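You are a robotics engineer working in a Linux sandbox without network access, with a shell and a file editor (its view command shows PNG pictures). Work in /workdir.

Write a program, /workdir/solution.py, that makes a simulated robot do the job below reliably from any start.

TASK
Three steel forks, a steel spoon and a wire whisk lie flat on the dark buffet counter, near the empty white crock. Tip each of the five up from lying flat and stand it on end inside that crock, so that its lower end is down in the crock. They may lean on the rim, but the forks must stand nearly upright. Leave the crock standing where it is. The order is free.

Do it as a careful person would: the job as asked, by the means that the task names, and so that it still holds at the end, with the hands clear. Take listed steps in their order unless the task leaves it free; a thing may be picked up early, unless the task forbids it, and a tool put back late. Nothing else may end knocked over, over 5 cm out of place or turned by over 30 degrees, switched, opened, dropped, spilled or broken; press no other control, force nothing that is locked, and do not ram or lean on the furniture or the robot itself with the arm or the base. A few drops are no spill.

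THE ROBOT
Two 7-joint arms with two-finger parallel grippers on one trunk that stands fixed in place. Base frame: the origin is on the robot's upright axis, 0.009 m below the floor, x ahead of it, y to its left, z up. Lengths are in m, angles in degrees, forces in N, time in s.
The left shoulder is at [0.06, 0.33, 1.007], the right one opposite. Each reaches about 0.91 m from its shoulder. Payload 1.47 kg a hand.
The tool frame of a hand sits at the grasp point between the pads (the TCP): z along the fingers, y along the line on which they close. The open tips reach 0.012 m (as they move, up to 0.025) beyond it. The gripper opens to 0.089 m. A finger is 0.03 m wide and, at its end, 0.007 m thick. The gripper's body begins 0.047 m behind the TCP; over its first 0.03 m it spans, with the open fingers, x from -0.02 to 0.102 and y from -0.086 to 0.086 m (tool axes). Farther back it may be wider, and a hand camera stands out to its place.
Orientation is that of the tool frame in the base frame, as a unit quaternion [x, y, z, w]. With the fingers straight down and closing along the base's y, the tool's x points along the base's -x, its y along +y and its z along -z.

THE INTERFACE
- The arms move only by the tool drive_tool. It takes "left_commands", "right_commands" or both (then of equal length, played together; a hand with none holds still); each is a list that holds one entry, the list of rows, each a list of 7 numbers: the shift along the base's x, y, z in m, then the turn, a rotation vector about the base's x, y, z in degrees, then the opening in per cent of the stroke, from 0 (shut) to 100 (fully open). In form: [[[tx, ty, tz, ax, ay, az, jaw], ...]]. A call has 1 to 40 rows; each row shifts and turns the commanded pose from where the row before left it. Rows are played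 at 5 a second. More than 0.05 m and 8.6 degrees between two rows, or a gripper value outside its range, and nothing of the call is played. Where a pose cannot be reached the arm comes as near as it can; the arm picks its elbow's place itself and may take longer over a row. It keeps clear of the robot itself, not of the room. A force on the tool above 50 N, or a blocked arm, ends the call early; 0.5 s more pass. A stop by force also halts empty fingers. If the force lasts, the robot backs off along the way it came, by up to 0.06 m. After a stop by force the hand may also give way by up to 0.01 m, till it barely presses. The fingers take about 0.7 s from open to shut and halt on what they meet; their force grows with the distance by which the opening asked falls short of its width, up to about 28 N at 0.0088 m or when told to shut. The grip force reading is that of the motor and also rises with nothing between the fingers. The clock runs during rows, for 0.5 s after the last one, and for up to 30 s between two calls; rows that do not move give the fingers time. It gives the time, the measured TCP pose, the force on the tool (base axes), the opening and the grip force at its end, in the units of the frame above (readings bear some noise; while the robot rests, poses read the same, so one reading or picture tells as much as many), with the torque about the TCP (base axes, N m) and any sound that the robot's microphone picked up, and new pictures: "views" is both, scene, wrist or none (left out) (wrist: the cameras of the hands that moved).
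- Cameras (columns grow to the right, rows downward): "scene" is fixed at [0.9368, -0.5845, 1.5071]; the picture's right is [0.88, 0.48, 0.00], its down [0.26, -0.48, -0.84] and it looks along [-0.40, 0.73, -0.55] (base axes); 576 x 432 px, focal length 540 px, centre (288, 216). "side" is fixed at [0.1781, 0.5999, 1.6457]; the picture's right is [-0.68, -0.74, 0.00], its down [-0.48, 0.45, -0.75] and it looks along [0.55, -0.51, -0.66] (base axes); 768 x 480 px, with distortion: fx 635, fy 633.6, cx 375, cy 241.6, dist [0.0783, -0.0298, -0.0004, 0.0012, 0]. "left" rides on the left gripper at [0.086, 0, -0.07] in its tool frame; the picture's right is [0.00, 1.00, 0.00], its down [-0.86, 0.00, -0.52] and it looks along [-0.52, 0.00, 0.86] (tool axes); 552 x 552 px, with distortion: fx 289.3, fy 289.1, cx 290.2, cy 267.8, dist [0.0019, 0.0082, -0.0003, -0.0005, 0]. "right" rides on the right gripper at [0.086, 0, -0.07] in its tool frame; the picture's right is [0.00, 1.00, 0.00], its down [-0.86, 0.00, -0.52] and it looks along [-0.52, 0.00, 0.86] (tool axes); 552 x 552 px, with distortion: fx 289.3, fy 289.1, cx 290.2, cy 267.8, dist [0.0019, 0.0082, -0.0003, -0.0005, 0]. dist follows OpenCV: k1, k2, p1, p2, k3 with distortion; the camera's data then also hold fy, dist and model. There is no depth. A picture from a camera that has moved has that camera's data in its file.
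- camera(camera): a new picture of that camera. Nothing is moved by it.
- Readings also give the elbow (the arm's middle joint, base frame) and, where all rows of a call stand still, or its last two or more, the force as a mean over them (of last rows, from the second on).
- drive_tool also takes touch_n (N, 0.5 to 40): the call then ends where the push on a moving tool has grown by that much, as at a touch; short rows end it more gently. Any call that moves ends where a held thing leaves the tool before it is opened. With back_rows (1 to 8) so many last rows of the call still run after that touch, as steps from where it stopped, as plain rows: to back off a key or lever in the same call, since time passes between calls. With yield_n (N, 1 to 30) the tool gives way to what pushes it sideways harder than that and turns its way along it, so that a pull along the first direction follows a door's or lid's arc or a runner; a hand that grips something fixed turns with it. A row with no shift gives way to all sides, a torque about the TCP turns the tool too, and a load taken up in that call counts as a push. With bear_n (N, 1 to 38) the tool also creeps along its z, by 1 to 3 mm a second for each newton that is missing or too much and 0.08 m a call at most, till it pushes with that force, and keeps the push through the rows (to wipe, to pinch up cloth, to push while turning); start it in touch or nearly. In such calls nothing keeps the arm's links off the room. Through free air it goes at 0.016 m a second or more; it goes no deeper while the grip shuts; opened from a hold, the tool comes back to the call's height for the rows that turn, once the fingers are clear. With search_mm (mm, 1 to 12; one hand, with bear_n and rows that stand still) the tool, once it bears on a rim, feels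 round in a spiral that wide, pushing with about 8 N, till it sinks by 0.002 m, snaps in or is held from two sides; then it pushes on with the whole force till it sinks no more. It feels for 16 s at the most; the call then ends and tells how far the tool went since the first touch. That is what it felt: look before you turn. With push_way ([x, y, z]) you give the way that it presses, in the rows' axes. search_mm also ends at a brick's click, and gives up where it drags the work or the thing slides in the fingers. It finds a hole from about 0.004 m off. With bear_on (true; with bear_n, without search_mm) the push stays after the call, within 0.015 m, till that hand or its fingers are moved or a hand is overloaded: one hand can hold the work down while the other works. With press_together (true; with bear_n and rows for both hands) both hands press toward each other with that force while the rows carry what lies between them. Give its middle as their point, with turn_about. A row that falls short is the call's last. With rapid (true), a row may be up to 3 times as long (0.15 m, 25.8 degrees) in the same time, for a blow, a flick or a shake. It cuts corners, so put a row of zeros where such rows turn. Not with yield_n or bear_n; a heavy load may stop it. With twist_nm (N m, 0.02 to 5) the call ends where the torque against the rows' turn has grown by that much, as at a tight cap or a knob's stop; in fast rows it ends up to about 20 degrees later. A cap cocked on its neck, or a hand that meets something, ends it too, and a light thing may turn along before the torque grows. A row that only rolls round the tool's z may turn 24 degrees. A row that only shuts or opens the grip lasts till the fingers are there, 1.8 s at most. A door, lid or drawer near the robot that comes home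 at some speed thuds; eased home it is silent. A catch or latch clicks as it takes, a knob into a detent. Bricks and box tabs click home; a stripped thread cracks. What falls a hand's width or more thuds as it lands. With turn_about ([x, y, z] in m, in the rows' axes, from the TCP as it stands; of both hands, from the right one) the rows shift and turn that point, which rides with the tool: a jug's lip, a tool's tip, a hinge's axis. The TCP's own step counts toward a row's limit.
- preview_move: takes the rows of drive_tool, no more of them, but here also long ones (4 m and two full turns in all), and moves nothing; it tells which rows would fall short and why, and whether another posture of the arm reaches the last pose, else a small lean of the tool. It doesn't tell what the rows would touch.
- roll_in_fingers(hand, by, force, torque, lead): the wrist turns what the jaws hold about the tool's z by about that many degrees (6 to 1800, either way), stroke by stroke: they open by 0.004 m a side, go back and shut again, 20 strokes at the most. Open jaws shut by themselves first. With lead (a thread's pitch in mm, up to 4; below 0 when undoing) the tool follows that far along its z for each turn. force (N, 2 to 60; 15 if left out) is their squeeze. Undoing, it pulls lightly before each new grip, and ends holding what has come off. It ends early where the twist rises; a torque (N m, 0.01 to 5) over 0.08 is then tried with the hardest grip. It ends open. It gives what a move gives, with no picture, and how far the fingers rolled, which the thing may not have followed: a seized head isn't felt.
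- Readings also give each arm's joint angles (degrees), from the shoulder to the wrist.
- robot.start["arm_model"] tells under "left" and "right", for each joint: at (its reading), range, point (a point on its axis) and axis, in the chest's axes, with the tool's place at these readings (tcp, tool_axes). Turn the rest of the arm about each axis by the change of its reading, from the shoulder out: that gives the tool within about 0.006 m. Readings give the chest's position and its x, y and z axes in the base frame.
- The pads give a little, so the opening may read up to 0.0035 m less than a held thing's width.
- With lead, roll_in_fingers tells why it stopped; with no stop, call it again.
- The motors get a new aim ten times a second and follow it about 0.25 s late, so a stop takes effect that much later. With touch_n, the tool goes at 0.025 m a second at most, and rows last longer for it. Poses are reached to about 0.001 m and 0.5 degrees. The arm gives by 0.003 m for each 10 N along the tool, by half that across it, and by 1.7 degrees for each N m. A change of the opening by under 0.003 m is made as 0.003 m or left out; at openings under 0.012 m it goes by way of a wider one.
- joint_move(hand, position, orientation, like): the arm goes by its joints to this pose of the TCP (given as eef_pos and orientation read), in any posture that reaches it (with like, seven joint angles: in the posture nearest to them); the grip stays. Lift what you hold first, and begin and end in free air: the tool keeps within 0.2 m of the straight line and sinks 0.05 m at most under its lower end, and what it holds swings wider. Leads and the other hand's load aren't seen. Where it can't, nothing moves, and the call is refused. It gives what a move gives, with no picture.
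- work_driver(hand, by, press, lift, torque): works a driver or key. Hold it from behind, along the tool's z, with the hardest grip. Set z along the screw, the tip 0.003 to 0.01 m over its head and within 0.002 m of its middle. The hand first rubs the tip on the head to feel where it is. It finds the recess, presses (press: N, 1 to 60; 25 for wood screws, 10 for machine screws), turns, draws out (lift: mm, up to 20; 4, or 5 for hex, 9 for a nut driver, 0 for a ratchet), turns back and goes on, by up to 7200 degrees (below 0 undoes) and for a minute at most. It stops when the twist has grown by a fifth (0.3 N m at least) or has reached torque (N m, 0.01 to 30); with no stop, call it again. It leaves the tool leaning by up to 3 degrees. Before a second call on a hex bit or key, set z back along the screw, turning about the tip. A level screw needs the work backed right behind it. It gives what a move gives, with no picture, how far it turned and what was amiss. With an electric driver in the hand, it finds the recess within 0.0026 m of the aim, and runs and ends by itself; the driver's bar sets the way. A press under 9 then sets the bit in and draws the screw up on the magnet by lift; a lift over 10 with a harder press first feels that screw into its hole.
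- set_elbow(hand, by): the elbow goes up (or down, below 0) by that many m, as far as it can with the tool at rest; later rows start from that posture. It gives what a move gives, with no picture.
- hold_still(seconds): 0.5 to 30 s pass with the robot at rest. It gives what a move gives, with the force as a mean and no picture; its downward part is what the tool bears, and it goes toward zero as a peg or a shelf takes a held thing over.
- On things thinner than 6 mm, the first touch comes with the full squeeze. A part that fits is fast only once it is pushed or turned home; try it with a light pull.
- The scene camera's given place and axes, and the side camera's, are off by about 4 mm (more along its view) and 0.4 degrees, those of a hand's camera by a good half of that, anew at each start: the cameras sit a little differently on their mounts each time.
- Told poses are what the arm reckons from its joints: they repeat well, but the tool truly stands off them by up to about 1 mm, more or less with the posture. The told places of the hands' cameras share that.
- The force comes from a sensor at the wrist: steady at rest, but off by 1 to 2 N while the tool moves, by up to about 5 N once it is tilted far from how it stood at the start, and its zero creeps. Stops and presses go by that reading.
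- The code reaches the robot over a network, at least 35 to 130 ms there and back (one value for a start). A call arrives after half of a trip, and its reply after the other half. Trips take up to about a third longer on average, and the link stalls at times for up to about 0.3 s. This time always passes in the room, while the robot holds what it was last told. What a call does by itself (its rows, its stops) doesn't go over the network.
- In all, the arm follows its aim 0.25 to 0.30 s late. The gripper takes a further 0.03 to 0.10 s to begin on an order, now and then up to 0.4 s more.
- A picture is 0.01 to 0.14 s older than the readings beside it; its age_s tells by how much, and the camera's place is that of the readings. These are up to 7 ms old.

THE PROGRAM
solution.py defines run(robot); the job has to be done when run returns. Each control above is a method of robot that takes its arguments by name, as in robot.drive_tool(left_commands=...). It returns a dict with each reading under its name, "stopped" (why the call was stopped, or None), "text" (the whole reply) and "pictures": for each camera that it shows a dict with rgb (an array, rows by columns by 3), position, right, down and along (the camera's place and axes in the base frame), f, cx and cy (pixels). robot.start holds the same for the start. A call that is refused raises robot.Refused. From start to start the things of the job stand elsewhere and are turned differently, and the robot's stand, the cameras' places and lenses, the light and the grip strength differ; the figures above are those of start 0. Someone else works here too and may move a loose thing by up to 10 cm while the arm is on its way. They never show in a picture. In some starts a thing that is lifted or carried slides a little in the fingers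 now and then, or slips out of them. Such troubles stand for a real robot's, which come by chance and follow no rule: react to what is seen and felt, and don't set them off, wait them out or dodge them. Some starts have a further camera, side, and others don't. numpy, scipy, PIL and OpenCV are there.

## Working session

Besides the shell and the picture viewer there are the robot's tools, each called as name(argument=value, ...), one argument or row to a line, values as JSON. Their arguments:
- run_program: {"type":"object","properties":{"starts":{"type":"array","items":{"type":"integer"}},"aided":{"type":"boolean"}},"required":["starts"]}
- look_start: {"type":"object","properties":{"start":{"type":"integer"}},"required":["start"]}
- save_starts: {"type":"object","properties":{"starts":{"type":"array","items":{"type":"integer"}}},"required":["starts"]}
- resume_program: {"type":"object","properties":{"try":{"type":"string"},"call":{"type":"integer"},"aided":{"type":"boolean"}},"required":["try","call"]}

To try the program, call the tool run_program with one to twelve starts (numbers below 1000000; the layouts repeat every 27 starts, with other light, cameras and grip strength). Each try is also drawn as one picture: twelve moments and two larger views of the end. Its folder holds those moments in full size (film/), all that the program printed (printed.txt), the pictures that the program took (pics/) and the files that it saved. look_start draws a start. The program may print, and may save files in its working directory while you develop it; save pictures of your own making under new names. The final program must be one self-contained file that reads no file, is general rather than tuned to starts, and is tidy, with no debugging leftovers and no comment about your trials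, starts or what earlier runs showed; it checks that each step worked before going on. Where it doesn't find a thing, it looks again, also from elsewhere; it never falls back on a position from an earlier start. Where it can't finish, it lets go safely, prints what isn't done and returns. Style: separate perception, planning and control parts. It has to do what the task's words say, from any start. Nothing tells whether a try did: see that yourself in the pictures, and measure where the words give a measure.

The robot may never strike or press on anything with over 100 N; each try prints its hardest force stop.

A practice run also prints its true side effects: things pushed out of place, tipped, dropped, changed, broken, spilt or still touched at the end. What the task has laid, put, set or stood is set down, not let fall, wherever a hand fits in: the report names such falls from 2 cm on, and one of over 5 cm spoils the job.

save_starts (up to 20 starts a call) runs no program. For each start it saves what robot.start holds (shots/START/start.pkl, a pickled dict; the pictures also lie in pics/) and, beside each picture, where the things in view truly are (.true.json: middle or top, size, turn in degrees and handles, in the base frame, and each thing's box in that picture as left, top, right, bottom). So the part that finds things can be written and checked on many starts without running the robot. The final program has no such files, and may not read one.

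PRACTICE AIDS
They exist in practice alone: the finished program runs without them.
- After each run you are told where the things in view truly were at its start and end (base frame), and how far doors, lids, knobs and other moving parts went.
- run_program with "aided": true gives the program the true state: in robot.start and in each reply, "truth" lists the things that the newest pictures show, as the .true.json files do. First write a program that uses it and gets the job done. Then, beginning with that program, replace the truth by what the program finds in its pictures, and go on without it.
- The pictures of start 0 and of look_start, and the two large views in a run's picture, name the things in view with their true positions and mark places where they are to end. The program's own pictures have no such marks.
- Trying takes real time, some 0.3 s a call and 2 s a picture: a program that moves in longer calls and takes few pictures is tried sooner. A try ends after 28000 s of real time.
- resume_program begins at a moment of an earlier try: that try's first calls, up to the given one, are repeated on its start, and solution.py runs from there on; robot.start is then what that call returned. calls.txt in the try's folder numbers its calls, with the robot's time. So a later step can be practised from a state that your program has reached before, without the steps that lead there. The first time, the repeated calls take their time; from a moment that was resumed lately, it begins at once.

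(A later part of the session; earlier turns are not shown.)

```bash
cd /workdir && cat runs/050_start1094/printed.txt; cat runs/050_start1094/calls.txt | cut -c1-220 | head -170
```

```text
      1 joint l {} t 2.8 [0.45, 0.3301, 1.2771] F [0.5, -0.4, -0.4] w 0.0888 q [3, -41, -8, 120, 14, 60, -27]  
      0      > wh [0.801, -0.262, 0.875] y-24 t0; sp [0.432, -0.46, 0.856] y-24 t0; fo [0.549, -0.459, 0.856] y-50 t0; fo [0.635, -0.289, 0.855] y-51 t0; cu [0.693, -0.474, 0.916] y-51 t0; fo [0.58, -0.333, 0.855] y-51 t0
      2 drive l {'views': 'wrist'} t 3.6 [0.4502, 0.3299, 1.2771] F [0.4, -0.1, -0.4] w 0.0888 q [3, -41, -8, 119, 14, 60, -27]  
      3 joint r {} t 7.6 [0.4502, -0.3302, 1.2769] F [-0.6, -0.4, 0.8] w 0.0888 q [3, -41, -8, 119, 14, 60, -28]  
      4 drive r {'views': 'wrist'} t 8.5 [0.4501, -0.3302, 1.2769] F [-0.7, -0.2, 0.7] w 0.0888 q [3, -41, -8, 119, 14, 60, -27]  
      5 joint l {} t 10.9 [0.6505, 0.0403, 1.2694] F [0.1, 0.1, 0.2] w 0.0888 q [0, 29, 11, 54, 58, 84, -79]  
      6 drive l {'views': 'wrist'} t 12.0 [0.6506, 0.0403, 1.269] F [0.4, -0.4, 0.6] w 0.0888 q [0, 29, 11, 54, 58, 84, -79]  
      7 joint r {} t 14.7 [0.6902, -0.1274, 1.0956] F [-0.5, 0.6, 0.5] w 0.0888 q [32, 12, -10, 96, -35, 41, 56]  
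      8 joint r {} t 15.7 [0.7266, -0.096, 1.0686] F [-0.3, 1.0, 0.9] w 0.0888 q [34, 21, -11, 90, -39, 37, 62]  
      9 drive r {'views': 'wrist'} t 16.5 [0.7265, -0.0962, 1.0689] F [-0.3, 0.4, 0.6] w 0.0888 q [34, 21, -11, 90, -39, 37, 62]  
      10 joint r {} t 18.2 [0.5919, -0.1504, 1.0691] F [-0.9, 1.4, 0.2] w 0.0888 q [40, 11, -4, 98, -47, 75, 102]  
      11 drive r {'views': 'wrist'} t 19.0 [0.5916, -0.1504, 1.0691] F [-0.8, 1.3, 0.4] w 0.0888 q [40, 11, -4, 98, -47, 75, 102]  
      12 joint r {} t 21.3 [0.4807, -0.236, 1.0692] F [-0.5, 1.4, 0.2] w 0.0888 q [28, -16, 6, 127, -47, 72, 102]  
      13 drive r {'views': 'wrist'} t 22.1 [0.4808, -0.2359, 1.0692] F [-0.6, 1.5, 0.3] w 0.0888 q [28, -16, 6, 127, -47, 72, 102]  
      14 joint r {} t 23.6 [0.3702, -0.322, 1.0691] F [-0.9, 1.4, 0.1] w 0.0888 q [14, -48, 13, 151, -37, 69, 88]  
      15 drive r {'views': 'wrist'} t 24.5 [0.3706, -0.3215, 1.0695] F [-0.9, 1.4, 0.4] w 0.0888 q [14, -48, 13, 150, -37, 69, 88]  
      16 drive l {'views': 'wrist'} t 25.3 [0.6503, 0.04, 1.2692] F [0.2, -0.3, 0.2] w 0.0888 q [0, 29, 12, 54, 58, 84, -79]  
      17 joint r {} t 28.8 [0.5735, -0.3741, 1.0653] F [-0.9, 0.8, 1.0] w 0.0888 q [-15, -19, 10, 139, -65, 17, 80]  
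      18 drive r {'views': 'wrist'} t 29.6 [0.5735, -0.3742, 1.0651] F [-0.9, 0.7, 1.0] w 0.0888 q [-15, -19, 10, 139, -65, 17, 80]  
      19 joint r {} t 32.3 [0.5468, -0.499, 1.0654] F [-0.4, 0.5, 1.0] w 0.0888 q [-41, -4, 0, 125, -105, -34, 83] [-3, 0, 3, 0, 0, 0, 0] 
      20 joint r {} t 33.2 [0.543, -0.5106, 1.0647] F [-0.5, 0.6, 0.9] w 0.0888 q [-42, -1, -1, 120, -111, -38, 87] [-4, 0, 4, 0, 1, 0, -1] 
      21 drive r {'views': 'wrist'} t 34.0 [0.543, -0.5106, 1.0648] F [-0.4, 0.5, 0.8] w 0.0888 q [-42, -1, -1, 120, -111, -38, 87]  
# survey crock [ 0.6948 -0.4737  0.8445] edge 0.25 -52 w [0.807, -0.265, 0.845] -24 s0.82 | f [0.636, -0.289, 0.845] -51 s0.86 | f [0.55, -0.458, 0.845] -50 s0.86 | s [0.433, -0.46, 0.845] -24 s0.83 | f [0.582, -0.333, 0.845] -51 s0.79
      22 drive r {} t 47.7 [0.543, -0.5106, 1.0648] F [-0.3, 0.6, 1.0] w 0.0308 q [-42, -1, -1, 120, -111, -38, 87]  
      24 drive r {} t 51.8 [0.4318, -0.4597, 0.9287] F [-0.2, 0.4, 0.1] w 0.0308 q [-18, -12, -1, 136, 0, 55, 5]  
      25 drive r {'touch_n': 5} t 53.6 [0.4307, -0.4585, 0.898] F [-0.2, 0.6, -0.1] w 0.0308 q [-18, -10, -1, 139, 0, 50, 5]  
      26 drive r {'views': 'wrist'} t 54.5 [0.4307, -0.4585, 0.898] F [-0.1, 0.4, -0.1] w 0.0308 q [-18, -10, -1, 140, 0, 50, 5]  
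      27 drive r {'touch_n': 3} t 56.6 [0.4298, -0.4578, 0.8776] F [-0.2, 0.4, 0.0] w 0.0308 q [-18, -7, -1, 141, -1, 47, 6]  
      28 drive r {'touch_n': 1.5} t 58.3 [0.4299, -0.4582, 0.8738] F [-0.3, 0.4, 0.3] w 0.0308 q [-18, -7, -1, 141, -1, 46, 6]  stopped in row 6 (right hand): the force on the tool changed by as much as was asked; the 
      29 drive r {'bear_n': 2} t 60.5 [0.4306, -0.4585, 0.8744] F [-0.4, 1.5, 2.4] w 0.0111 q [-18, -7, -1, 141, 0, 46, 6]  
      0      > sp [0.432, -0.46, 0.856] y-26 t0
      30 drive r {} t 61.8 [0.43, -0.4581, 0.8777] F [-0.3, 0.5, -0.8] w 0.0111 q [-18, -7, -1, 141, -1, 47, 6]  
      0      > sp [0.432, -0.46, 0.859] y-26 t0
      31 drive r {} t 64.0 [0.4299, -0.4595, 0.9046] F [0.0, 0.5, -0.5] w 0.0111 q [-18, -10, -1, 139, -1, 52, 6]  
      0      > sp [0.432, -0.461, 0.886] y-26 t0
# pick s [0.432, -0.459, 0.85] -24 s0.83 aim - st -0.002 w 0.0111 [0 1 2] t0
      33 drive r {} t 66.2 [0.4364, -0.4135, 0.904] F [-0.2, -0.3, -0.5] w 0.0111 q [-17, -12, 5, 140, 1, 51, 38]  
      0      > sp [0.438, -0.415, 0.885] y-52 t1
      34 drive r {'touch_n': 2.5} t 68.4 [0.4377, -0.4149, 0.8747] F [-0.2, 0.4, 0.2] w 0.0111 q [-18, -8, 5, 142, 1, 46, 38]  
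      0      > sp [0.439, -0.417, 0.856] y-53 t0
      35 drive r {} t 69.8 [0.4377, -0.4149, 0.8746] F [-0.1, 0.4, 0.0] w 0.0308 q [-18, -8, 5, 142, 1, 46, 38]  
      0      > sp [0.438, -0.417, 0.854] y-53 t2
      36 drive r {} t 71.2 [0.4372, -0.414, 0.9342] F [-0.3, 0.5, -0.4] w 0.0308 q [-17, -14, 5, 137, 1, 57, 38]  
      38 drive r {} t 74.2 [0.3884, -0.3554, 0.9277] F [-0.3, 1.3, 0.3] w 0.0308 q [-17, -45, 34, 169, -31, 34, 88]  
      39 drive r {} t 75.4 [0.3888, -0.3543, 0.9275] F [-0.5, 0.7, 0.5] w 0.0356 q [-17, -45, 35, 169, -31, 33, 89]  
      40 drive r {'touch_n': 5} t 78.0 [0.39, -0.3554, 0.8986] F [-0.3, 1.2, 0.5] w 0.0356 q [-23, -41, 40, 170, -35, 27, 94]  
      41 drive r {'views': 'wrist'} t 78.8 [0.3899, -0.3554, 0.8986] F [-0.3, 0.9, 0.6] w 0.0356 q [-23, -41, 40, 170, -35, 27, 94]  
      42 drive r {'touch_n': 3} t 80.8 [0.3913, -0.3547, 0.8678] F [-0.7, 1.5, 0.4] w 0.0356 q [-33, -37, 50, 170, -40, 21, 104]  
      43 drive r {} t 82.5 [0.3912, -0.3547, 0.8678] F [-0.6, 1.7, 0.5] w 0.0167 q [-33, -37, 50, 170, -40, 21, 104]  
      44 drive r {} t 83.7 [0.3918, -0.3553, 0.8724] F [-0.6, 1.6, 0.3] w 0.0167 q [-32, -38, 49, 170, -39, 22, 102]  
      0      > sp [0.439, -0.417, 0.858] y-53 t2
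      45 drive r {} t 85.1 [0.3916, -0.3544, 0.8977] F [-0.5, 1.0, 0.3] w 0.0167 q [-24, -41, 42, 170, -34, 28, 96]  
      0      > sp [0.439, -0.416, 0.884] y-53 t2
# pick s [0.44, -0.417, 0.85] -52 s1.00 aim - st -0.072 w 0.0167 [ 0 -1  3] t2
      47 drive r {} t 91.9 [0.6333, -0.4389, 1.0347] F [-0.2, 1.4, -0.3] w 0.0167 q [1, 11, 1, 100, -40, 64, -115]  
      0      > sp [0.616, -0.451, 0.958] y179 t78
      49 drive r {} t 95.1 [0.6966, -0.4797, 1.1594] F [-0.8, 1.4, 0.1] w 0.0167 q [-2, 12, -2, 87, -43, 55, -114]  
      0      > sp [0.707, -0.493, 1.082] y-84 t90
      50 drive l {'views': 'wrist'} t 95.9 [0.6504, 0.0402, 1.2692] F [0.3, -0.4, 0.6] w 0.0888 q [0, 29, 12, 54, 58, 84, -79]  
      0      > sp [0.706, -0.493, 1.082] y-87 t90
# inspect True crock [0. 0. 0] score 0.00 shift [-0.  0. -0] turn [0. 0. 0] err [-1  2 -1] t90
      51 drive r {'touch_n': 2} t 102.0 [0.7008, -0.4855, 1.0271] F [-0.6, 1.5, 0.1] w 0.0167 q [-4, 16, -4, 101, -49, 40, -102]  
      0      > sp [0.71, -0.496, 0.949] y114 t88
      52 drive r {'touch_n': 1.5} t 105.7 [0.7007, -0.4851, 1.0154] F [-0.4, 1.2, 0.8] w 0.0167 q [-4, 17, -4, 101, -49, 39, -101]  stopped in row 15 (right hand): the force on the tool changed by as much as was asked; the
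      0      > sp [0.709, -0.495, 0.937] y122 t88
      53 drive r {} t 106.5 [0.7006, -0.4854, 1.016] F [-0.6, 1.2, 0.0] w 0.0167 q [-4, 17, -4, 101, -49, 39, -101]  
      0      > sp [0.709, -0.495, 0.938] y123 t88
      54 drive r {'touch_n': 1.2} t 109.1 [0.7102, -0.5011, 1.0175] F [-0.7, 1.6, 0.0] w 0.0167 q [-8, 20, -1, 95, -38, 42, -112]  
      0      > sp [0.714, -0.504, 0.938] y121 t82
      55 drive r {'touch_n': 1.0} t 110.7 [0.7101, -0.5013, 1.0157] F [-0.4, 1.4, 0.9] w 0.0167 q [-8, 20, -2, 95, -38, 41, -112]  stopped in row 5 (right hand): the force on the tool changed by as much as was asked; the 
      0      > sp [0.714, -0.504, 0.937] y121 t82
      56 drive r {} t 112.1 [0.7101, -0.5013, 1.0157] F [-0.4, 1.3, 0.5] w 0.0235 q [-8, 20, -2, 95, -38, 41, -112]  
      0      > sp [0.715, -0.505, 0.936] y121 t81
      57 drive r {} t 115.2 [0.6476, -0.4624, 1.1021] F [-0.4, 1.2, -0.1] w 0.0235 q [-6, 4, 1, 102, -35, 52, -115]  
      58 joint r {} t 119.7 [0.5743, -0.3745, 1.07] F [-1.0, 1.3, 0.7] w 0.0235 q [-28, -20, 22, 139, -57, 13, 73]  
      59 drive r {} t 121.5 [0.5741, -0.3748, 1.0699] F [-0.9, 1.3, 0.8] w 0.0888 q [-28, -20, 22, 140, -57, 13, 73]  
      60 drive r {'views': 'wrist'} t 122.4 [0.5741, -0.3748, 1.0699] F [-0.8, 1.1, 0.8] w 0.0888 q [-28, -20, 22, 140, -57, 13, 73]  
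      61 joint r {} t 124.1 [0.5521, -0.4831, 1.0706] F [-0.5, 0.7, 1.0] w 0.0888 q [-38, -8, 0, 131, -96, -29, 77] [-5, 0, 5, 0, 0, 0, 0] 
      62 joint r {} t 125.3 [0.5425, -0.5118, 1.0704] F [-0.7, 0.3, 0.8] w 0.0888 q [-41, -1, -2, 119, -112, -38, 88] [-5, 0, 5, 0, 0, 0, 0] 
      63 drive r {'views': 'wrist'} t 126.1 [0.5426, -0.5117, 1.0702] F [-0.8, 0.6, 0.8] w 0.0888 q [-41, -2, -2, 119, -112, -38, 88]  
# confirm [-45, -40, 12, 75, 0, 0] dz 0 0.89, [0 0 0] s[ 0  0 -1] t81
      65 drive r {} t 149.9 [0.7605, -0.2441, 0.9341] F [-0.2, 0.6, 0.4] w 0.0888 q [-12, 51, 40, 58, -38, 73, 47]  
      66 drive r {'views': 'wrist'} t 150.7 [0.7603, -0.2444, 0.9338] F [0.1, 0.8, -0.1] w 0.0888 q [-12, 51, 40, 59, -38, 73, 47]  
      67 drive r {} t 152.5 [0.7603, -0.2444, 0.9338] F [0.1, 0.6, 0.2] w 0.0405 q [-12, 51, 40, 59, -38, 73, 47]  
      68 drive r {'touch_n': 3} t 156.2 [0.747, -0.2393, 0.8754] F [-0.2, 0.5, 1.0] w 0.0405 q [-15, 50, 38, 70, -39, 63, 51]  stopped in row 6 (right hand): the force on the tool changed by as much as was asked; the 
      69 drive r {} t 157.1 [0.7471, -0.239, 0.8787] F [-0.1, 0.5, 0.0] w 0.0405 q [-14, 50, 39, 70, -39, 64, 51]  
      70 drive r {} t 158.7 [0.747, -0.239, 0.8785] F [-0.2, 0.6, 0.1] w 0.02 q [-14, 50, 39, 70, -39, 64, 51]  
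      71 drive r {} t 159.9 [0.7473, -0.2391, 0.8822] F [-0.2, 0.7, -0.7] w 0.02 q [-14, 49, 39, 70, -38, 64, 51]  
      0      > wh [0.801, -0.262, 0.879] y-24 t0
      72 drive r {} t 161.3 [0.7468, -0.2387, 0.9086] F [-0.4, 0.4, -1.0] w 0.02 q [-14, 48, 39, 68, -37, 67, 50]  
      0      > wh [0.801, -0.262, 0.906] y-24 t0
# pick w [0.794, -0.26, 0.85] -24 s0.82 aim - st -0.050 w 0.02 [-7  3  6] t0
      74 drive r {} t 162.9 [0.7422, -0.224, 0.9083] F [-0.4, 0.3, -0.6] w 0.02 q [-12, 48, 38, 68, -37, 68, 54]  
      0      > wh [0.795, -0.25, 0.905] y-27 t0
      75 drive r {'touch_n': 2.5} t 165.1 [0.7426, -0.2228, 0.8787] F [-0.4, 0.9, -0.1] w 0.02 q [-12, 49, 37, 70, -38, 64, 55]  
      0      > wh [0.796, -0.248, 0.876] y-27 t0
      76 drive r {} t 166.6 [0.7426, -0.2228, 0.8788] F [-0.3, 0.7, 0.2] w 0.04 q [-12, 49, 37, 70, -38, 64, 55]  
      0      > wh [0.796, -0.248, 0.875] y-27 t0
      77 drive r {} t 168.0 [0.7426, -0.2228, 0.9389] F [-0.5, 0.8, -0.3] w 0.04 q [-11, 46, 38, 64, -35, 71, 52]  
      79 drive r {} t 176.0 [0.8216, -0.2651, 0.9383] F [0.0, 0.2, 0.0] w 0.04 q [-13, 60, 40, 44, -28, 66, 40]  
      80 drive r {} t 177.7 [0.8217, -0.2652, 0.9386] F [0.1, 0.3, 0.1] w 0.0883 q [-13, 60, 40, 44, -28, 66, 40]  
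      81 drive r {'views': 'wrist'} t 178.5 [0.8217, -0.2651, 0.9386] F [-0.1, 0.4, 0.2] w 0.0883 q [-13, 60, 40, 44, -28, 66, 40]  
      82 drive r {} t 180.4 [0.8217, -0.2652, 0.9386] F [-0.2, 0.3, 0.3] w 0.0616 q [-13, 60, 40, 44, -28, 66, 40]  
      83 drive r {'touch_n': 3} t 183.7 [0.8251, -0.265, 0.8809] F [-0.1, 0.0, 1.1] w 0.0616 q [-15, 64, 42, 48, -32, 60, 41]  stopped in row 5 (right hand): the force on the tool changed by as much as was asked; the 
      84 drive r {} t 184.5 [0.825, -0.2649, 0.884] F [0.1, 0.4, 0.4] w 0.0616 q [-15, 64, 42, 48, -31, 61, 41]  
      85 drive r {} t 186.2 [0.825, -0.265, 0.8842] F [-0.1, 0.3, 0.5] w 0.04 q [-15, 64, 42, 48, -31, 61, 41]  
      0      > wh [0.796, -0.246, 0.876] y-27 t1
      86 drive r {} t 187.6 [0.8253, -0.265, 0.8875] F [-0.3, 0.5, -0.5] w 0.04 q [-15, 63, 42, 48, -31, 61, 40]  
      0      > wh [0.797, -0.246, 0.879] y-27 t1
# pick w [0.791, -0.246, 0.85] -26 s1.00 aim - st 0.040 w 0.04 [-5  0  6] t1
      0      > wh [0.797, -0.246, 0.878] y-27 t1
      88 drive r {} t 191.8 [0.7962, -0.2736, 1.0365] F [-1.4, 1.4, -0.1] w 0.04 q [20, 42, 1, 75, -90, 72, 116]  
      0      > wh [0.797, -0.271, 1.001] y-57 t72
      0      > wh [0.797, -0.27, 1.001] y-57 t72
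      90 drive r {} t 195.0 [0.7042, -0.4581, 1.1826] F [-1.8, 1.2, 1.1] w 0.04 q [14, 10, -10, 107, -112, 63, 126]  
      0      > wh [0.711, -0.462, 1.148] y-84 t87
      91 drive l {'views': 'wrist'} t 195.9 [0.6504, 0.0402, 1.2692] F [0.4, -0.4, 0.8] w 0.0888 q [0, 29, 12, 54, 58, 84, -79]  
      92 drive r {'views': 'wrist'} t 196.8 [0.7043, -0.4577, 1.1825] F [-1.8, 1.7, 0.2] w 0.04 q [14, 11, -10, 107, -112, 63, 126]  
# inspect False crock [0. 0. 0] score 0.80 shift [ 2.  4. -3] turn [0. 6. 2] err [-3  7 -1] t87
      94 drive r {} t 200.6 [0.7031, -0.456, 1.1786] F [-1.7, 1.7, 0.1] w 0.04 q [16, 18, -10, 101, -108, 78, 126]  
      0      > wh [0.71, -0.465, 1.145] y150 t92
      95 drive l {'views': 'wrist'} t 201.4 [0.6504, 0.0402, 1.2692] F [0.2, -0.5, 0.5] w 0.0888 q [0, 29, 12, 54, 58, 84, -79]  
      0      > wh [0.71, -0.464, 1.145] y149 t92
      96 drive r {'views': 'wrist'} t 202.3 [0.7031, -0.4559, 1.1785] F [-1.7, 1.7, -0.1] w 0.04 q [16, 18, -10, 101, -108, 78, 126]  
# inspect False crock [0. 0. 0] score 0.71 shift [10.  2. -6] turn [-0.  7.  0] err [-1  5  7] t92
      98 drive r {} t 204.7 [0.7025, -0.4544, 1.1748] F [-1.8, 1.7, 0.4] w 0.04 q [17, 19, -10, 102, -108, 78, 125]  
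      0      > wh [0.709, -0.463, 1.142] y135 t93
      99 drive r {} t 206.1 [0.7024, -0.4545, 1.1749] F [-1.8, 1.5, 1.0] w 0.0599 q [17, 19, -10, 102, -108, 78, 125]  
      0      > wh [0.671, -0.438, 0.988] y154 t89; sp [0.712, -0.507, 0.936] y104 t81
      100 drive r {} t 207.3 [0.7025, -0.4545, 1.1748] F [-1.8, 1.6, 1.0] w 0.0599 q [17, 19, -10, 102, -108, 78, 125]  
# DROP whisk foot [25.  2. 15.] lean 1 toward -80 [([21, 1, 14], 89)]
Looking again: dropped for practice
      101 joint r {} t 209.5 [0.7197, -0.1113, 1.0715] F [-0.4, 0.9, 0.3] w 0.0599 q [30, 20, -7, 91, -44, 41, 66]  
      102 joint r {} t 210.4 [0.7201, -0.0967, 1.07] F [-0.6, 0.9, 1.0] w 0.0599 q [30, 20, -6, 91, -42, 38, 64]  
      103 drive r {} t 211.8 [0.7199, -0.0965, 1.0695] F [-0.3, 0.5, 0.8] w 0.0888 q [30, 20, -6, 91, -42, 38, 64]  
      104 drive r {'views': 'wrist'} t 212.6 [0.7199, -0.0965, 1.0695] F [-0.2, 0.7, 0.9] w 0.0888 q [30, 20, -6, 91, -42, 38, 64]  
      105 joint r {} t 214.3 [0.5857, -0.1519, 1.0694] F [-0.1, 1.7, 0.1] w 0.0888 q [42, 9, -7, 100, -47, 75, 102] [-3, 0, 4, 0, 0, 1, 0] 
      106 drive r {'views': 'wrist'} t 215.1 [0.5859, -0.1517, 1.0695] F [-0.4, 1.5, 0.5] w 0.0888 q [42, 9, -7, 99, -47, 75, 102]  
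      107 joint r {} t 216.8 [0.4759, -0.2388, 1.0697] F [-0.5, 1.6, 0.3] w 0.0888 q [28, -18, 6, 129, -47, 71, 102]  
< truncated lines 140-545 >
...0703] F [-1.2, 0.7, 1.1] w 0.0888 q [40, 9, -4, 99, -47, 75, 102]  
      427 drive r {'views': 'wrist'} t 919.9 [0.5856, -0.1515, 1.0698] F [-1.3, 0.8, 0.6] w 0.0888 q [40, 10, -4, 99, -47, 75, 102]  
      428 joint r {} t 921.5 [0.4761, -0.2389, 1.0701] F [-1.2, 0.3, 0.7] w 0.0888 q [27, -18, 6, 129, -47, 71, 101]  
      429 drive r {'views': 'wrist'} t 922.4 [0.4761, -0.2389, 1.0701] F [-1.3, 0.4, 0.7] w 0.0888 q [27, -18, 6, 128, -47, 71, 101]  
      430 joint r {} t 923.9 [0.3663, -0.3261, 1.0699] F [-1.2, 0.5, 0.8] w 0.0888 q [15, -51, 12, 152, -38, 69, 86]  
      431 drive r {'views': 'wrist'} t 924.8 [0.3664, -0.326, 1.0699] F [-1.0, 0.8, 1.1] w 0.0888 q [15, -50, 12, 152, -37, 69, 86]  
      432 drive l {'views': 'wrist'} t 925.7 [0.6504, 0.0401, 1.2686] F [0.3, -0.9, 0.6] w 0.0888 q [0, 29, 12, 54, 58, 83, -79]  
      433 joint r {} t 937.2 [0.615, -0.213, 1.0737] F [-1.3, 0.4, 0.8] w 0.0888 q [20, -5, -1, 119, -47, 39, 78]  
      434 joint r {} t 939.3 [0.7631, -0.1513, 1.0695] F [-1.2, 0.0, 1.0] w 0.0888 q [26, 22, -10, 91, -47, 28, 65]  
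      435 drive r {'views': 'wrist'} t 941.0 [0.7634, -0.15, 1.0698] F [-1.3, -0.1, 1.2] w 0.0888 q [26, 22, -9, 91, -47, 28, 65]  
      436 joint r {} t 942.8 [0.6539, -0.2375, 1.07] F [-1.3, 0.8, 0.8] w 0.0888 q [30, 12, -6, 99, -55, 66, 98]  
      437 drive r {'views': 'wrist'} t 943.6 [0.654, -0.2375, 1.0698] F [-1.4, 0.9, 0.6] w 0.0888 q [30, 12, -6, 99, -55, 66, 98]  
      438 joint r {} t 945.8 [0.5449, -0.3238, 1.0703] F [-1.4, 0.8, 0.8] w 0.0888 q [13, -14, 5, 128, -58, 59, 99]  
      439 drive r {'views': 'wrist'} t 947.5 [0.5448, -0.3253, 1.0701] F [-1.5, 0.8, 0.6] w 0.0888 q [13, -14, 5, 128, -58, 59, 99]  
      440 joint r {} t 949.7 [0.4357, -0.4117, 1.0703] F [-1.3, 0.5, 0.3] w 0.0888 q [-12, -43, 14, 152, -45, 44, 79]  
      441 drive r {'views': 'wrist'} t 951.4 [0.4347, -0.4116, 1.0704] F [-1.7, 0.7, 0.7] w 0.0888 q [-12, -43, 14, 152, -44, 44, 79]  
      442 drive l {'views': 'wrist'} t 952.2 [0.6504, 0.0401, 1.2686] F [0.5, -0.8, 0.7] w 0.0888 q [0, 29, 12, 54, 58, 83, -79]  
# survey crock [ 0.6925 -0.471   0.8498] edge 0.246 -52 
Looking again: nothing that is left can be taken
      443 joint r {} t 965.0 [0.4498, -0.3305, 1.277] F [-0.9, -0.7, 1.0] w 0.0888 q [6, -43, -4, 122, -5, 56, 4]  
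      444 joint r {} t 967.9 [0.6241, -0.1285, 1.0873] F [-1.2, -0.1, 1.0] w 0.0888 q [27, 0, 0, 112, -46, 40, 69]  
      445 joint r {} t 969.0 [0.6401, -0.1089, 1.0701] F [-1.0, -0.1, 1.1] w 0.0888 q [28, 5, 0, 109, -49, 38, 72]  
      446 drive r {'views': 'wrist'} t 970.6 [0.6403, -0.1083, 1.0691] F [-1.2, 0.2, 0.9] w 0.0888 q [28, 5, 0, 109, -49, 38, 72]  
      447 joint r {} t 972.2 [0.531, -0.1949, 1.0693] F [-1.0, 1.0, 0.7] w 0.0888 q [31, -4, 4, 115, -48, 73, 103]  
      448 drive r {'views': 'wrist'} t 973.0 [0.5311, -0.1948, 1.0693] F [-1.3, 1.0, 0.6] w 0.0888 q [31, -4, 4, 115, -48, 73, 103]  
      449 joint r {} t 974.7 [0.4215, -0.2821, 1.0694] F [-1.3, 0.8, 0.7] w 0.0888 q [20, -33, 10, 141, -43, 69, 96]  
      450 drive r {'views': 'wrist'} t 975.5 [0.4215, -0.2822, 1.0696] F [-1.3, 0.9, 0.7] w 0.0888 q [20, -33, 10, 141, -43, 69, 96]  
      451 joint r {} t 977.1 [0.3114, -0.3694, 1.0701] F [-0.7, 0.7, 0.9] w 0.0888 q [11, -70, 12, 160, -33, 72, 74]  
      452 drive r {'views': 'wrist'} t 977.9 [0.3116, -0.3695, 1.0699] F [-0.7, 0.5, 0.9] w 0.0888 q [11, -70, 12, 160, -33, 72, 74]  
      453 drive l {'views': 'wrist'} t 978.8 [0.6503, 0.04, 1.2686] F [0.4, -1.1, 0.7] w 0.0888 q [0, 29, 12, 54, 58, 83, -79]  
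      454 joint r {} t 989.6 [0.5126, -0.281, 1.0719] F [-1.6, 0.5, 1.1] w 0.0888 q [11, -27, 5, 141, -50, 40, 80]  
      455 joint r {} t 991.3 [0.7094, -0.1941, 1.0699] F [-1.6, -0.2, 1.2] w 0.0888 q [14, 10, 0, 107, -57, 26, 72] [5, 0, -5, 0, 1, -1, -1] 
      456 drive r {'views': 'wrist'} t 992.1 [0.709, -0.194, 1.0701] F [-1.5, -0.3, 1.2] w 0.0888 q [14, 10, 0, 107, -57, 25, 72]  
      457 joint r {} t 993.8 [0.599, -0.2811, 1.0704] F [-1.2, 0.4, 0.8] w 0.0888 q [20, -1, 2, 115, -58, 63, 100]  
      458 drive r {'views': 'wrist'} t 994.6 [0.5994, -0.2808, 1.0699] F [-1.2, 0.4, 0.6] w 0.0888 q [20, -1, 2, 114, -58, 63, 100]  
      459 joint r {} t 996.8 [0.4904, -0.3679, 1.0692] F [-1.6, 0.6, 0.6] w 0.0888 q [2, -27, 10, 141, -54, 53, 93]  
      460 drive r {'views': 'wrist'} t 998.4 [0.4895, -0.3685, 1.0696] F [-1.4, 0.7, 0.6] w 0.0888 q [2, -28, 10, 141, -54, 53, 93]  
      461 joint r {} t 1000.1 [0.3802, -0.4556, 1.0701] F [-1.5, 0.9, 0.7] w 0.0888 q [-18, -59, 10, 162, -38, 41, 64]  
      462 drive r {'views': 'wrist'} t 1000.9 [0.3802, -0.4556, 1.0701] F [-1.4, 0.8, 0.6] w 0.0888 q [-18, -58, 10, 162, -38, 41, 64]  
      463 drive l {'views': 'wrist'} t 1001.8 [0.6503, 0.0403, 1.2687] F [0.1, -1.0, 0.6] w 0.0888 q [0, 29, 12, 54, 58, 83, -79]  
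# survey crock [ 0.6925 -0.471   0.8498] edge 0.246 -52 
Looking again: nothing that is left can be taken
      464 joint r {} t 1014.0 [0.4498, -0.3302, 1.2775] F [-1.5, -0.8, 1.0] w 0.0888 q [6, -43, -4, 122, -5, 56, 4]  
      465 joint r {} t 1016.5 [0.6604, -0.1847, 1.1403] F [-1.4, -0.1, 0.6] w 0.0888 q [22, 1, -4, 104, -31, 40, 48] [3, 0, -3, 0, 0, 0, 0] 
      466 joint r {} t 1017.9 [0.7685, -0.1095, 1.0697] F [-1.5, -0.3, 0.6] w 0.0888 q [30, 28, -11, 80, -33, 38, 56]  
      467 drive r {'views': 'wrist'} t 1019.5 [0.7684, -0.1084, 1.0703] F [-1.7, -0.2, 1.1] w 0.0888 q [30, 28, -11, 80, -33, 38, 56]  
      468 joint r {} t 1020.7 [0.7166, -0.1061, 1.0706] F [-1.5, 0.1, 0.8] w 0.0888 q [36, 21, -12, 88, -37, 43, 65]  
      469 joint r {} t 1022.1 [0.6113, -0.1209, 1.0704] F [-1.3, 0.5, 0.9] w 0.0888 q [42, 13, -8, 95, -44, 69, 93]  
      470 joint r {} t 1023.1 [0.6097, -0.1326, 1.0706] F [-1.2, 0.8, 0.3] w 0.0888 q [43, 15, -8, 92, -46, 75, 100]  
      471 drive r {'views': 'wrist'} t 1023.9 [0.6095, -0.1326, 1.0701] F [-1.3, 0.7, 0.6] w 0.0888 q [43, 15, -8, 92, -46, 75, 100]  
      472 joint r {} t 1025.4 [0.499, -0.2201, 1.0698] F [-1.5, 0.2, 0.5] w 0.0888 q [32, -12, 2, 123, -48, 72, 103]  
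      473 drive r {'views': 'wrist'} t 1026.2 [0.499, -0.22, 1.0698] F [-1.6, 0.6, 0.6] w 0.0888 q [32, -12, 2, 123, -48, 72, 103]  
      474 joint r {} t 1027.8 [0.389, -0.3075, 1.0698] F [-2.0, 0.5, 0.5] w 0.0888 q [16, -43, 12, 148, -39, 68, 90]  
      475 drive r {'views': 'wrist'} t 1028.6 [0.39, -0.3072, 1.0698] F [-1.5, 0.6, 0.6] w 0.0888 q [16, -43, 12, 147, -40, 69, 91]  
      476 drive l {'views': 'wrist'} t 1029.5 [0.6505, 0.0402, 1.2688] F [0.3, -1.1, 0.6] w 0.0888 q [0, 29, 12, 54, 58, 83, -79]  
      477 joint r {} t 1041.3 [0.6695, -0.1804, 1.0729] F [-1.4, -0.1, 1.1] w 0.0888 q [20, 6, 0, 107, -46, 39, 75] [4, 0, -5, 0, 1, 0, -1] 
      478 joint r {} t 1042.7 [0.787, -0.132, 1.0688] F [-1.4, 0.2, 1.1] w 0.0888 q [28, 29, -12, 82, -42, 30, 62]  
      479 drive r {'views': 'wrist'} t 1043.6 [0.7869, -0.1325, 1.0691] F [-1.4, 0.2, 0.8] w 0.0888 q [28, 28, -12, 82, -42, 30, 62]  
      480 joint r {} t 1046.0 [0.6781, -0.219, 1.0697] F [-1.6, 0.6, 0.6] w 0.0888 q [33, 18, -9, 91, -53, 67, 97]  
      481 drive r {'views': 'wrist'} t 1046.8 [0.6781, -0.219, 1.0697] F [-1.9, 0.4, 0.6] w 0.0888 q [33, 18, -9, 91, -53, 67, 97]  
      482 joint r {} t 1048.3 [0.568, -0.3067, 1.0703] F [-1.5, 0.5, 0.9] w 0.0888 q [19, -8, 1, 123, -59, 61, 100]  
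      483 drive r {'views': 'wrist'} t 1049.2 [0.5682, -0.3064, 1.069] F [-1.7, 0.7, 0.7] w 0.0888 q [19, -8, 1, 123, -59, 61, 100]  
      484 joint r {} t 1050.8 [0.4584, -0.3935, 1.0695] F [-1.4, 0.6, 0.5] w 0.0888 q [-6, -36, 13, 148, -50, 48, 86]  
      485 drive r {'views': 'wrist'} t 1051.6 [0.4586, -0.3933, 1.0695] F [-1.3, 0.4, 0.5] w 0.0888 q [-6, -36, 13, 148, -50, 48, 86]  
      486 drive l {'views': 'wrist'} t 1052.5 [0.6506, 0.0404, 1.2687] F [0.2, -0.9, 0.8] w 0.0888 q [0, 29, 12, 54, 58, 83, -79]  
# survey crock [ 0.6925 -0.471   0.8498] edge 0.246 -52 
Looking again: nothing that is left can be taken
      487 joint r {} t 1064.8 [0.4503, -0.3301, 1.2764] F [-1.5, -0.6, 0.8] w 0.0888 q [7, -43, -4, 122, -5, 56, 4]  
Not done: a fork is not known to stand in the crock
Not done: a fork is not known to stand in the crock














































































































































































































































































































































































































































































































































































































































































































































































































































































































































































































































































































































































































































































































































































































































































































































































































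










































































































































































































































































































































































































































































































































































































































































































































































































































































































































































































































































































































































































































































































































































































































































































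1 2.8 s joint_move
2 3.6 s drive_tool
3 7.6 s joint_move
4 8.5 s drive_tool
5 10.9 s joint_move
6 12.0 s drive_tool
7 14.7 s joint_move
8 15.7 s joint_move
9 16.5 s drive_tool
10 18.2 s joint_move
11 19.0 s drive_tool
12 21.3 s joint_move
13 22.1 s drive_tool
14 23.6 s joint_move
15 24.5 s drive_tool
16 25.3 s drive_tool
17 28.8 s joint_move
18 29.6 s drive_tool
19 32.3 s joint_move
20 33.2 s joint_move
21 34.0 s drive_tool
22 47.7 s drive_tool
23 47.8 s preview_move
24 51.8 s drive_tool
25 53.6 s drive_tool
26 54.5 s drive_tool
27 56.6 s drive_tool
28 58.3 s drive_tool
29 60.5 s drive_tool
30 61.8 s drive_tool
31 64.0 s drive_tool
32 64.1 s preview_move
33 66.2 s drive_tool
34 68.4 s drive_tool
35 69.8 s drive_tool
36 71.2 s drive_tool
37 71.5 s preview_move
38 74.2 s drive_tool
39 75.4 s drive_tool
40 78.0 s drive_tool
41 78.8 s drive_tool
42 80.8 s drive_tool
43 82.5 s drive_tool
44 83.7 s drive_tool
45 85.1 s drive_tool
46 85.3 s preview_move
47 91.9 s drive_tool
48 92.2 s preview_move
49 95.1 s drive_tool
50 95.9 s drive_tool
51 102.0 s drive_tool
52 105.7 s drive_tool
53 106.5 s drive_tool
54 109.1 s drive_tool
55 110.7 s drive_tool
56 112.1 s drive_tool
57 115.2 s drive_tool
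58 119.7 s joint_move
59 121.5 s drive_tool
60 122.4 s drive_tool
61 124.1 s joint_move
62 125.3 s joint_move
63 126.1 s drive_tool
64 145.3 s preview_move
65 149.9 s drive_tool
66 150.7 s drive_tool
67 152.5 s drive_tool
68 156.2 s drive_tool
69 157.1 s drive_tool
70 158.7 s drive_tool
71 159.9 s drive_tool
72 161.3 s drive_tool
73 161.5 s preview_move
74 162.9 s drive_tool
75 165.1 s drive_tool
76 166.6 s drive_tool
77 168.0 s drive_tool
78 173.1 s preview_move
79 176.0 s drive_tool
80 177.7 s drive_tool
81 178.5 s drive_tool
82 180.4 s drive_tool
83 183.7 s drive_tool
84 184.5 s drive_tool
85 186.2 s drive_tool
86 187.6 s drive_tool
87 187.9 s preview_move
88 191.8 s drive_tool
89 192.0 s preview_move
90 195.0 s drive_tool
91 195.9 s drive_tool
92 196.8 s drive_tool
93 198.2 s preview_move
94 200.6 s drive_tool
95 201.4 s drive_tool
96 202.3 s drive_tool
97 203.6 s preview_move
98 204.7 s drive_tool
99 206.1 s drive_tool
100 207.3 s drive_tool
101 209.5 s joint_move
102 210.4 s joint_move
103 211.8 s drive_tool
104 212.6 s drive_tool
105 214.3 s joint_move
106 215.1 s drive_tool
107 216.8 s joint_move
108 217.6 s drive_tool
109 219.9 s joint_move
110 221.5 s drive_tool
111 222.4 s drive_tool
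112 236.5 s joint_move
113 238.1 s joint_move
114 238.9 s drive_tool
115 240.5 s joint_move
116 241.4 s drive_tool
117 243.0 s joint_move
118 243.9 s drive_tool
119 246.2 s joint_move
120 247.8 s drive_tool
121 248.6 s drive_tool
122 266.1 s joint_move
123 266.9 s drive_tool
124 269.6 s joint_move
125 270.6 s joint_move
126 272.2 s drive_tool
127 275.0 s drive_tool
128 275.1 s preview_move
129 278.6 s drive_tool
130 280.0 s drive_tool
131 281.8 s joint_move
132 283.7 s joint_move
133 286.8 s joint_move
134 287.9 s joint_move
135 290.3 s drive_tool
136 291.1 s drive_tool
137 292.7 s joint_move
138 293.6 s drive_tool
139 295.2 s joint_move
140 296.0 s drive_tool
141 297.7 s joint_move
142 298.5 s drive_tool
143 299.4 s drive_tool
144 313.0 s joint_move
145 315.4 s joint_move
146 317.0 s drive_tool
147 318.6 s joint_move
148 319.5 s drive_tool
149 321.1 s joint_move
150 321.9 s drive_tool
151 323.4 s joint_move
152 324.3 s drive_tool
153 325.1 s drive_tool
154 341.5 s joint_move
155 343.1 s drive_tool
156 344.9 s joint_move
157 346.0 s joint_move
158 346.8 s drive_tool
159 349.7 s drive_tool
160 349.8 s preview_move
161 354.2 s drive_tool
162 356.0 s drive_tool
163 356.9 s drive_tool
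164 359.2 s drive_tool
165 362.1 s drive_tool
166 364.3 s drive_tool
167 365.6 s drive_tool
168 367.0 s drive_tool
169 367.1 s preview_move
170 368.5 s drive_tool
```

```bash
cd /workdir && grep -v '^\s*$' runs/050_start1094/printed.txt | awk '/^ *12[0-9] |^ *13[0-4] /{p=1} /^ *135 /{p=0} p' | cut -c1-260; grep '^#\|^Look' runs/050_start1094/printed.txt | cut -c1-200 | sed -n 8,60p
```

```text
      120 drive r {'views': 'wrist'} t 247.8 [0.4345, -0.412, 1.0696] F [-0.5, 1.5, 0.7] w 0.0888 q [-12, -44, 14, 153, -45, 44, 79]  
      121 drive l {'views': 'wrist'} t 248.6 [0.6504, 0.0402, 1.2693] F [0.4, -0.3, 0.4] w 0.0888 q [0, 29, 12, 54, 58, 84, -79]  
      122 joint r {} t 266.1 [0.5741, -0.3741, 1.0699] F [-0.7, 1.2, 0.7] w 0.0888 q [-18, -19, 13, 139, -62, 17, 77]  
      123 drive r {'views': 'wrist'} t 266.9 [0.5739, -0.3743, 1.0703] F [-0.7, 1.0, 1.1] w 0.0888 q [-18, -19, 13, 139, -62, 16, 77]  
      124 joint r {} t 269.6 [0.5511, -0.4883, 1.0705] F [-0.6, 0.7, 0.8] w 0.0888 q [-36, -7, -3, 129, -100, -30, 80] [-7, 0, 6, 0, 0, -1, 0] 
      0      > sp [0.712, -0.506, 0.937] y106 t82; wh [0.667, -0.464, 0.982] y170 t68
      125 joint r {} t 270.6 [0.543, -0.5106, 1.0706] F [-0.9, 0.1, 1.5] w 0.0888 q [-38, -2, -5, 119, -112, -38, 88] [-8, 0, 8, 0, 0, 0, 0] 
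      126 drive r {'views': 'wrist'} t 272.2 [0.5428, -0.5114, 1.0693] F [-1.0, 0.3, 1.3] w 0.0888 q [-38, -1, -5, 120, -112, -38, 88]  
# survey crock [ 0.6948 -0.4737  0.8498] edge 0.25 -52 f [0.636, -0.29, 0.85] -51 s0.84 | f [0.551, -0.459, 0.85] -50 s0.73 | f [0.582, -0.334, 0.85] -51 s0.66
      127 drive r {} t 275.0 [0.5429, -0.5113, 1.0694] F [-0.9, 0.4, 1.5] w 0.0308 q [-38, -1, -5, 120, -112, -38, 88]  
      129 drive r {} t 278.6 [0.6397, -0.3382, 0.9995] F [-1.3, 1.2, -0.1] w 0.0308 q [-106, -14, 107, 117, -16, 34, 69]  stopped in row 14 (right hand): the force on the tool passed its limit at 65 N (the readin
      0      > sp [0.677, -0.492, 0.935] y-29 t86; cu [0.691, -0.471, 0.916] y-61 t0; wh [0.68, -0.44, 0.978] y128 t98
      130 drive r {} t 280.0 [0.6394, -0.3397, 1.0402] F [-0.5, 0.7, 0.4] w 0.0308 q [-103, -9, 105, 112, -19, 42, 69]  
      0      > sp [0.668, -0.488, 0.932] y-29 t83
Looking again: stopped in row 14 (right hand): the force on the tool passed its limit at 65 N (the readings are from after the stop); the commanded pose is now the measured one
      131 joint r {} t 281.8 [0.5786, -0.3463, 1.1095] F [0.0, 1.4, 0.4] w 0.0308 q [-61, -22, 60, 115, -9, 51, 43]  
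      132 joint r {} t 283.7 [0.4501, -0.3306, 1.277] F [-0.7, 0.1, 0.5] w 0.0308 q [-6, -43, 3, 122, 6, 56, -4]  
      133 joint r {} t 286.8 [0.6324, -0.119, 1.0785] F [-0.5, 0.5, 0.7] w 0.0308 q [22, 3, 4, 111, -48, 39, 70] [6, 0, -6, 0, 1, 0, 0] 
      134 joint r {} t 287.9 [0.6406, -0.1085, 1.0702] F [-0.7, 0.7, 0.7] w 0.0308 q [23, 5, 5, 109, -49, 38, 72] [6, 0, -7, 0, 1, 0, 0] 
# inspect False crock [0. 0. 0] score 0.80 shift [ 2.  4. -3] turn [0. 6. 2] err [-3  7 -1] t87
# inspect False crock [0. 0. 0] score 0.71 shift [10.  2. -6] turn [-0.  7.  0] err [-1  5  7] t92
# DROP whisk foot [25.  2. 15.] lean 1 toward -80 [([21, 1, 14], 89)]
Looking again: dropped for practice
# survey crock [ 0.6948 -0.4737  0.8498] edge 0.25 -52 f [0.636, -0.29, 0.85] -51 s0.84 | f [0.551, -0.459, 0.85] -50 s0.73 | f [0.582, -0.334, 0.85] -51 s0.66
Looking again: stopped in row 14 (right hand): the force on the tool passed its limit at 65 N (the readings are from after the stop); the commanded pose is now the measured one
# survey crock [ 0.6925 -0.471   0.8498] edge 0.246 -52 f [0.551, -0.459, 0.85] -50 s0.89 | f [0.582, -0.334, 0.85] -51 s0.86 | f [0.637, -0.29, 0.85] -51 s0.71
# pick f [0.633, -0.286, 0.85] -51 s0.71 aim - st -0.002 w 0.0116 [-2  4  2] t0
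# pick f [0.63, -0.27, 0.85] -53 s1.00 aim - st -0.074 w 0.0167 [ 0 -1  3] t2
# inspect True crock [0. 0. 0] score 0.00 shift [ 0.  0. -0] turn [0. 0. 0] err [-1  1 -1] t89
# BLOCKED 148
# inspect True crock [0. 0. 0] score 0.00 shift [ 0.  0. -0] turn [0. 0. 0] err [-2  0  0] t89
# BLOCKED 148
# DROP fork foot [23.  2. 15.] lean 3 toward -7 [([15, -10, 1], 0), ([7, 0, 1], 0), ([23, 0, 7], 123)]
Looking again: dropped for practice
# survey crock [ 0.6925 -0.471   0.8498] edge 0.246 -52 f [0.551, -0.459, 0.85] -50 s0.73 | f [0.582, -0.334, 0.85] -51 s0.66
# pick f [0.547, -0.455, 0.85] -50 s0.73 aim - st -0.002 w 0.0116 [-2  3  2] t0
# pick f [0.52, -0.357, 0.85] -52 s1.00 aim - st -0.074 w 0.0167 [ 1 -1  4] t2
# inspect True crock [0. 0. 0] score 0.00 shift [-0.  0. -0] turn [0. 0. 0] err [-4 -1 -1] t88
# BLOCKED 147
# inspect True crock [0. 0. 0] score 0.00 shift [-0.  0. -0] turn [0. 0. 0] err [-4  2 -1] t89
# BLOCKED 148
# inspect True crock [0. 0. 0] score 0.00 shift [-0.  0. -0] turn [0. 0. 0] err [-4  1 -2] t89
# BLOCKED 147
# inspect True crock [0. 0. 0] score 0.00 shift [-0.  0. -0] turn [0. 0. 0] err [-4  3 -1] t89
# BLOCKED 147
# DROP fork foot [24. -2. 15.] lean 0 toward 52 [([24, 0, 8], 58), ([7, 0, 1], 0), ([23, 0, 8], 122)]
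Looking again: dropped for practice
# survey crock [ 0.6925 -0.471   0.8498] edge 0.246 -52 f [0.582, -0.333, 0.85] -51 s0.66
# pick f [0.579, -0.33, 0.85] -51 s0.66 aim - st -0.002 w 0.0111 [-2  3  1] t0
# survey crock [ 0.6925 -0.471   0.8498] edge 0.246 -52 f [0.569, -0.321, 0.85] -52 s0.59
# pick f [0.567, -0.32, 0.85] -52 s0.59 aim - st -0.074 w 0.0167 [2 0 2] t2
# inspect True crock [0. 0. 0] score 0.00 shift [ 0.  0. -0] turn [0. 0. 0] err [-2 -1 -1] t89
# confirm [-133, 10, 8, 75, 0, 37] dz 0 0.79, [0 0 0] s[ 46 -40   5] t83 | w[-10  -9   3] t81 | f[ 3  1 -1] t100
Looking again: nothing that is left can be taken
# survey crock [ 0.6925 -0.471   0.8498] edge 0.246 -52 
Looking again: nothing that is left can be taken
# survey crock [ 0.6925 -0.471   0.8498] edge 0.246 -52 
Looking again: nothing that is left can be taken
# survey crock [ 0.6925 -0.471   0.8498] edge 0.246 -52 
Looking again: nothing that is left can be taken
# survey crock [ 0.6925 -0.471   0.8498] edge 0.246 -52 
Looking again: nothing that is left can be taken
# survey crock [ 0.6925 -0.471   0.8498] edge 0.246 -52 
Looking again: nothing that is left can be taken
# survey crock [ 0.6925 -0.471   0.8498] edge 0.246 -52 
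Looking again: nothing that is left can be taken
```

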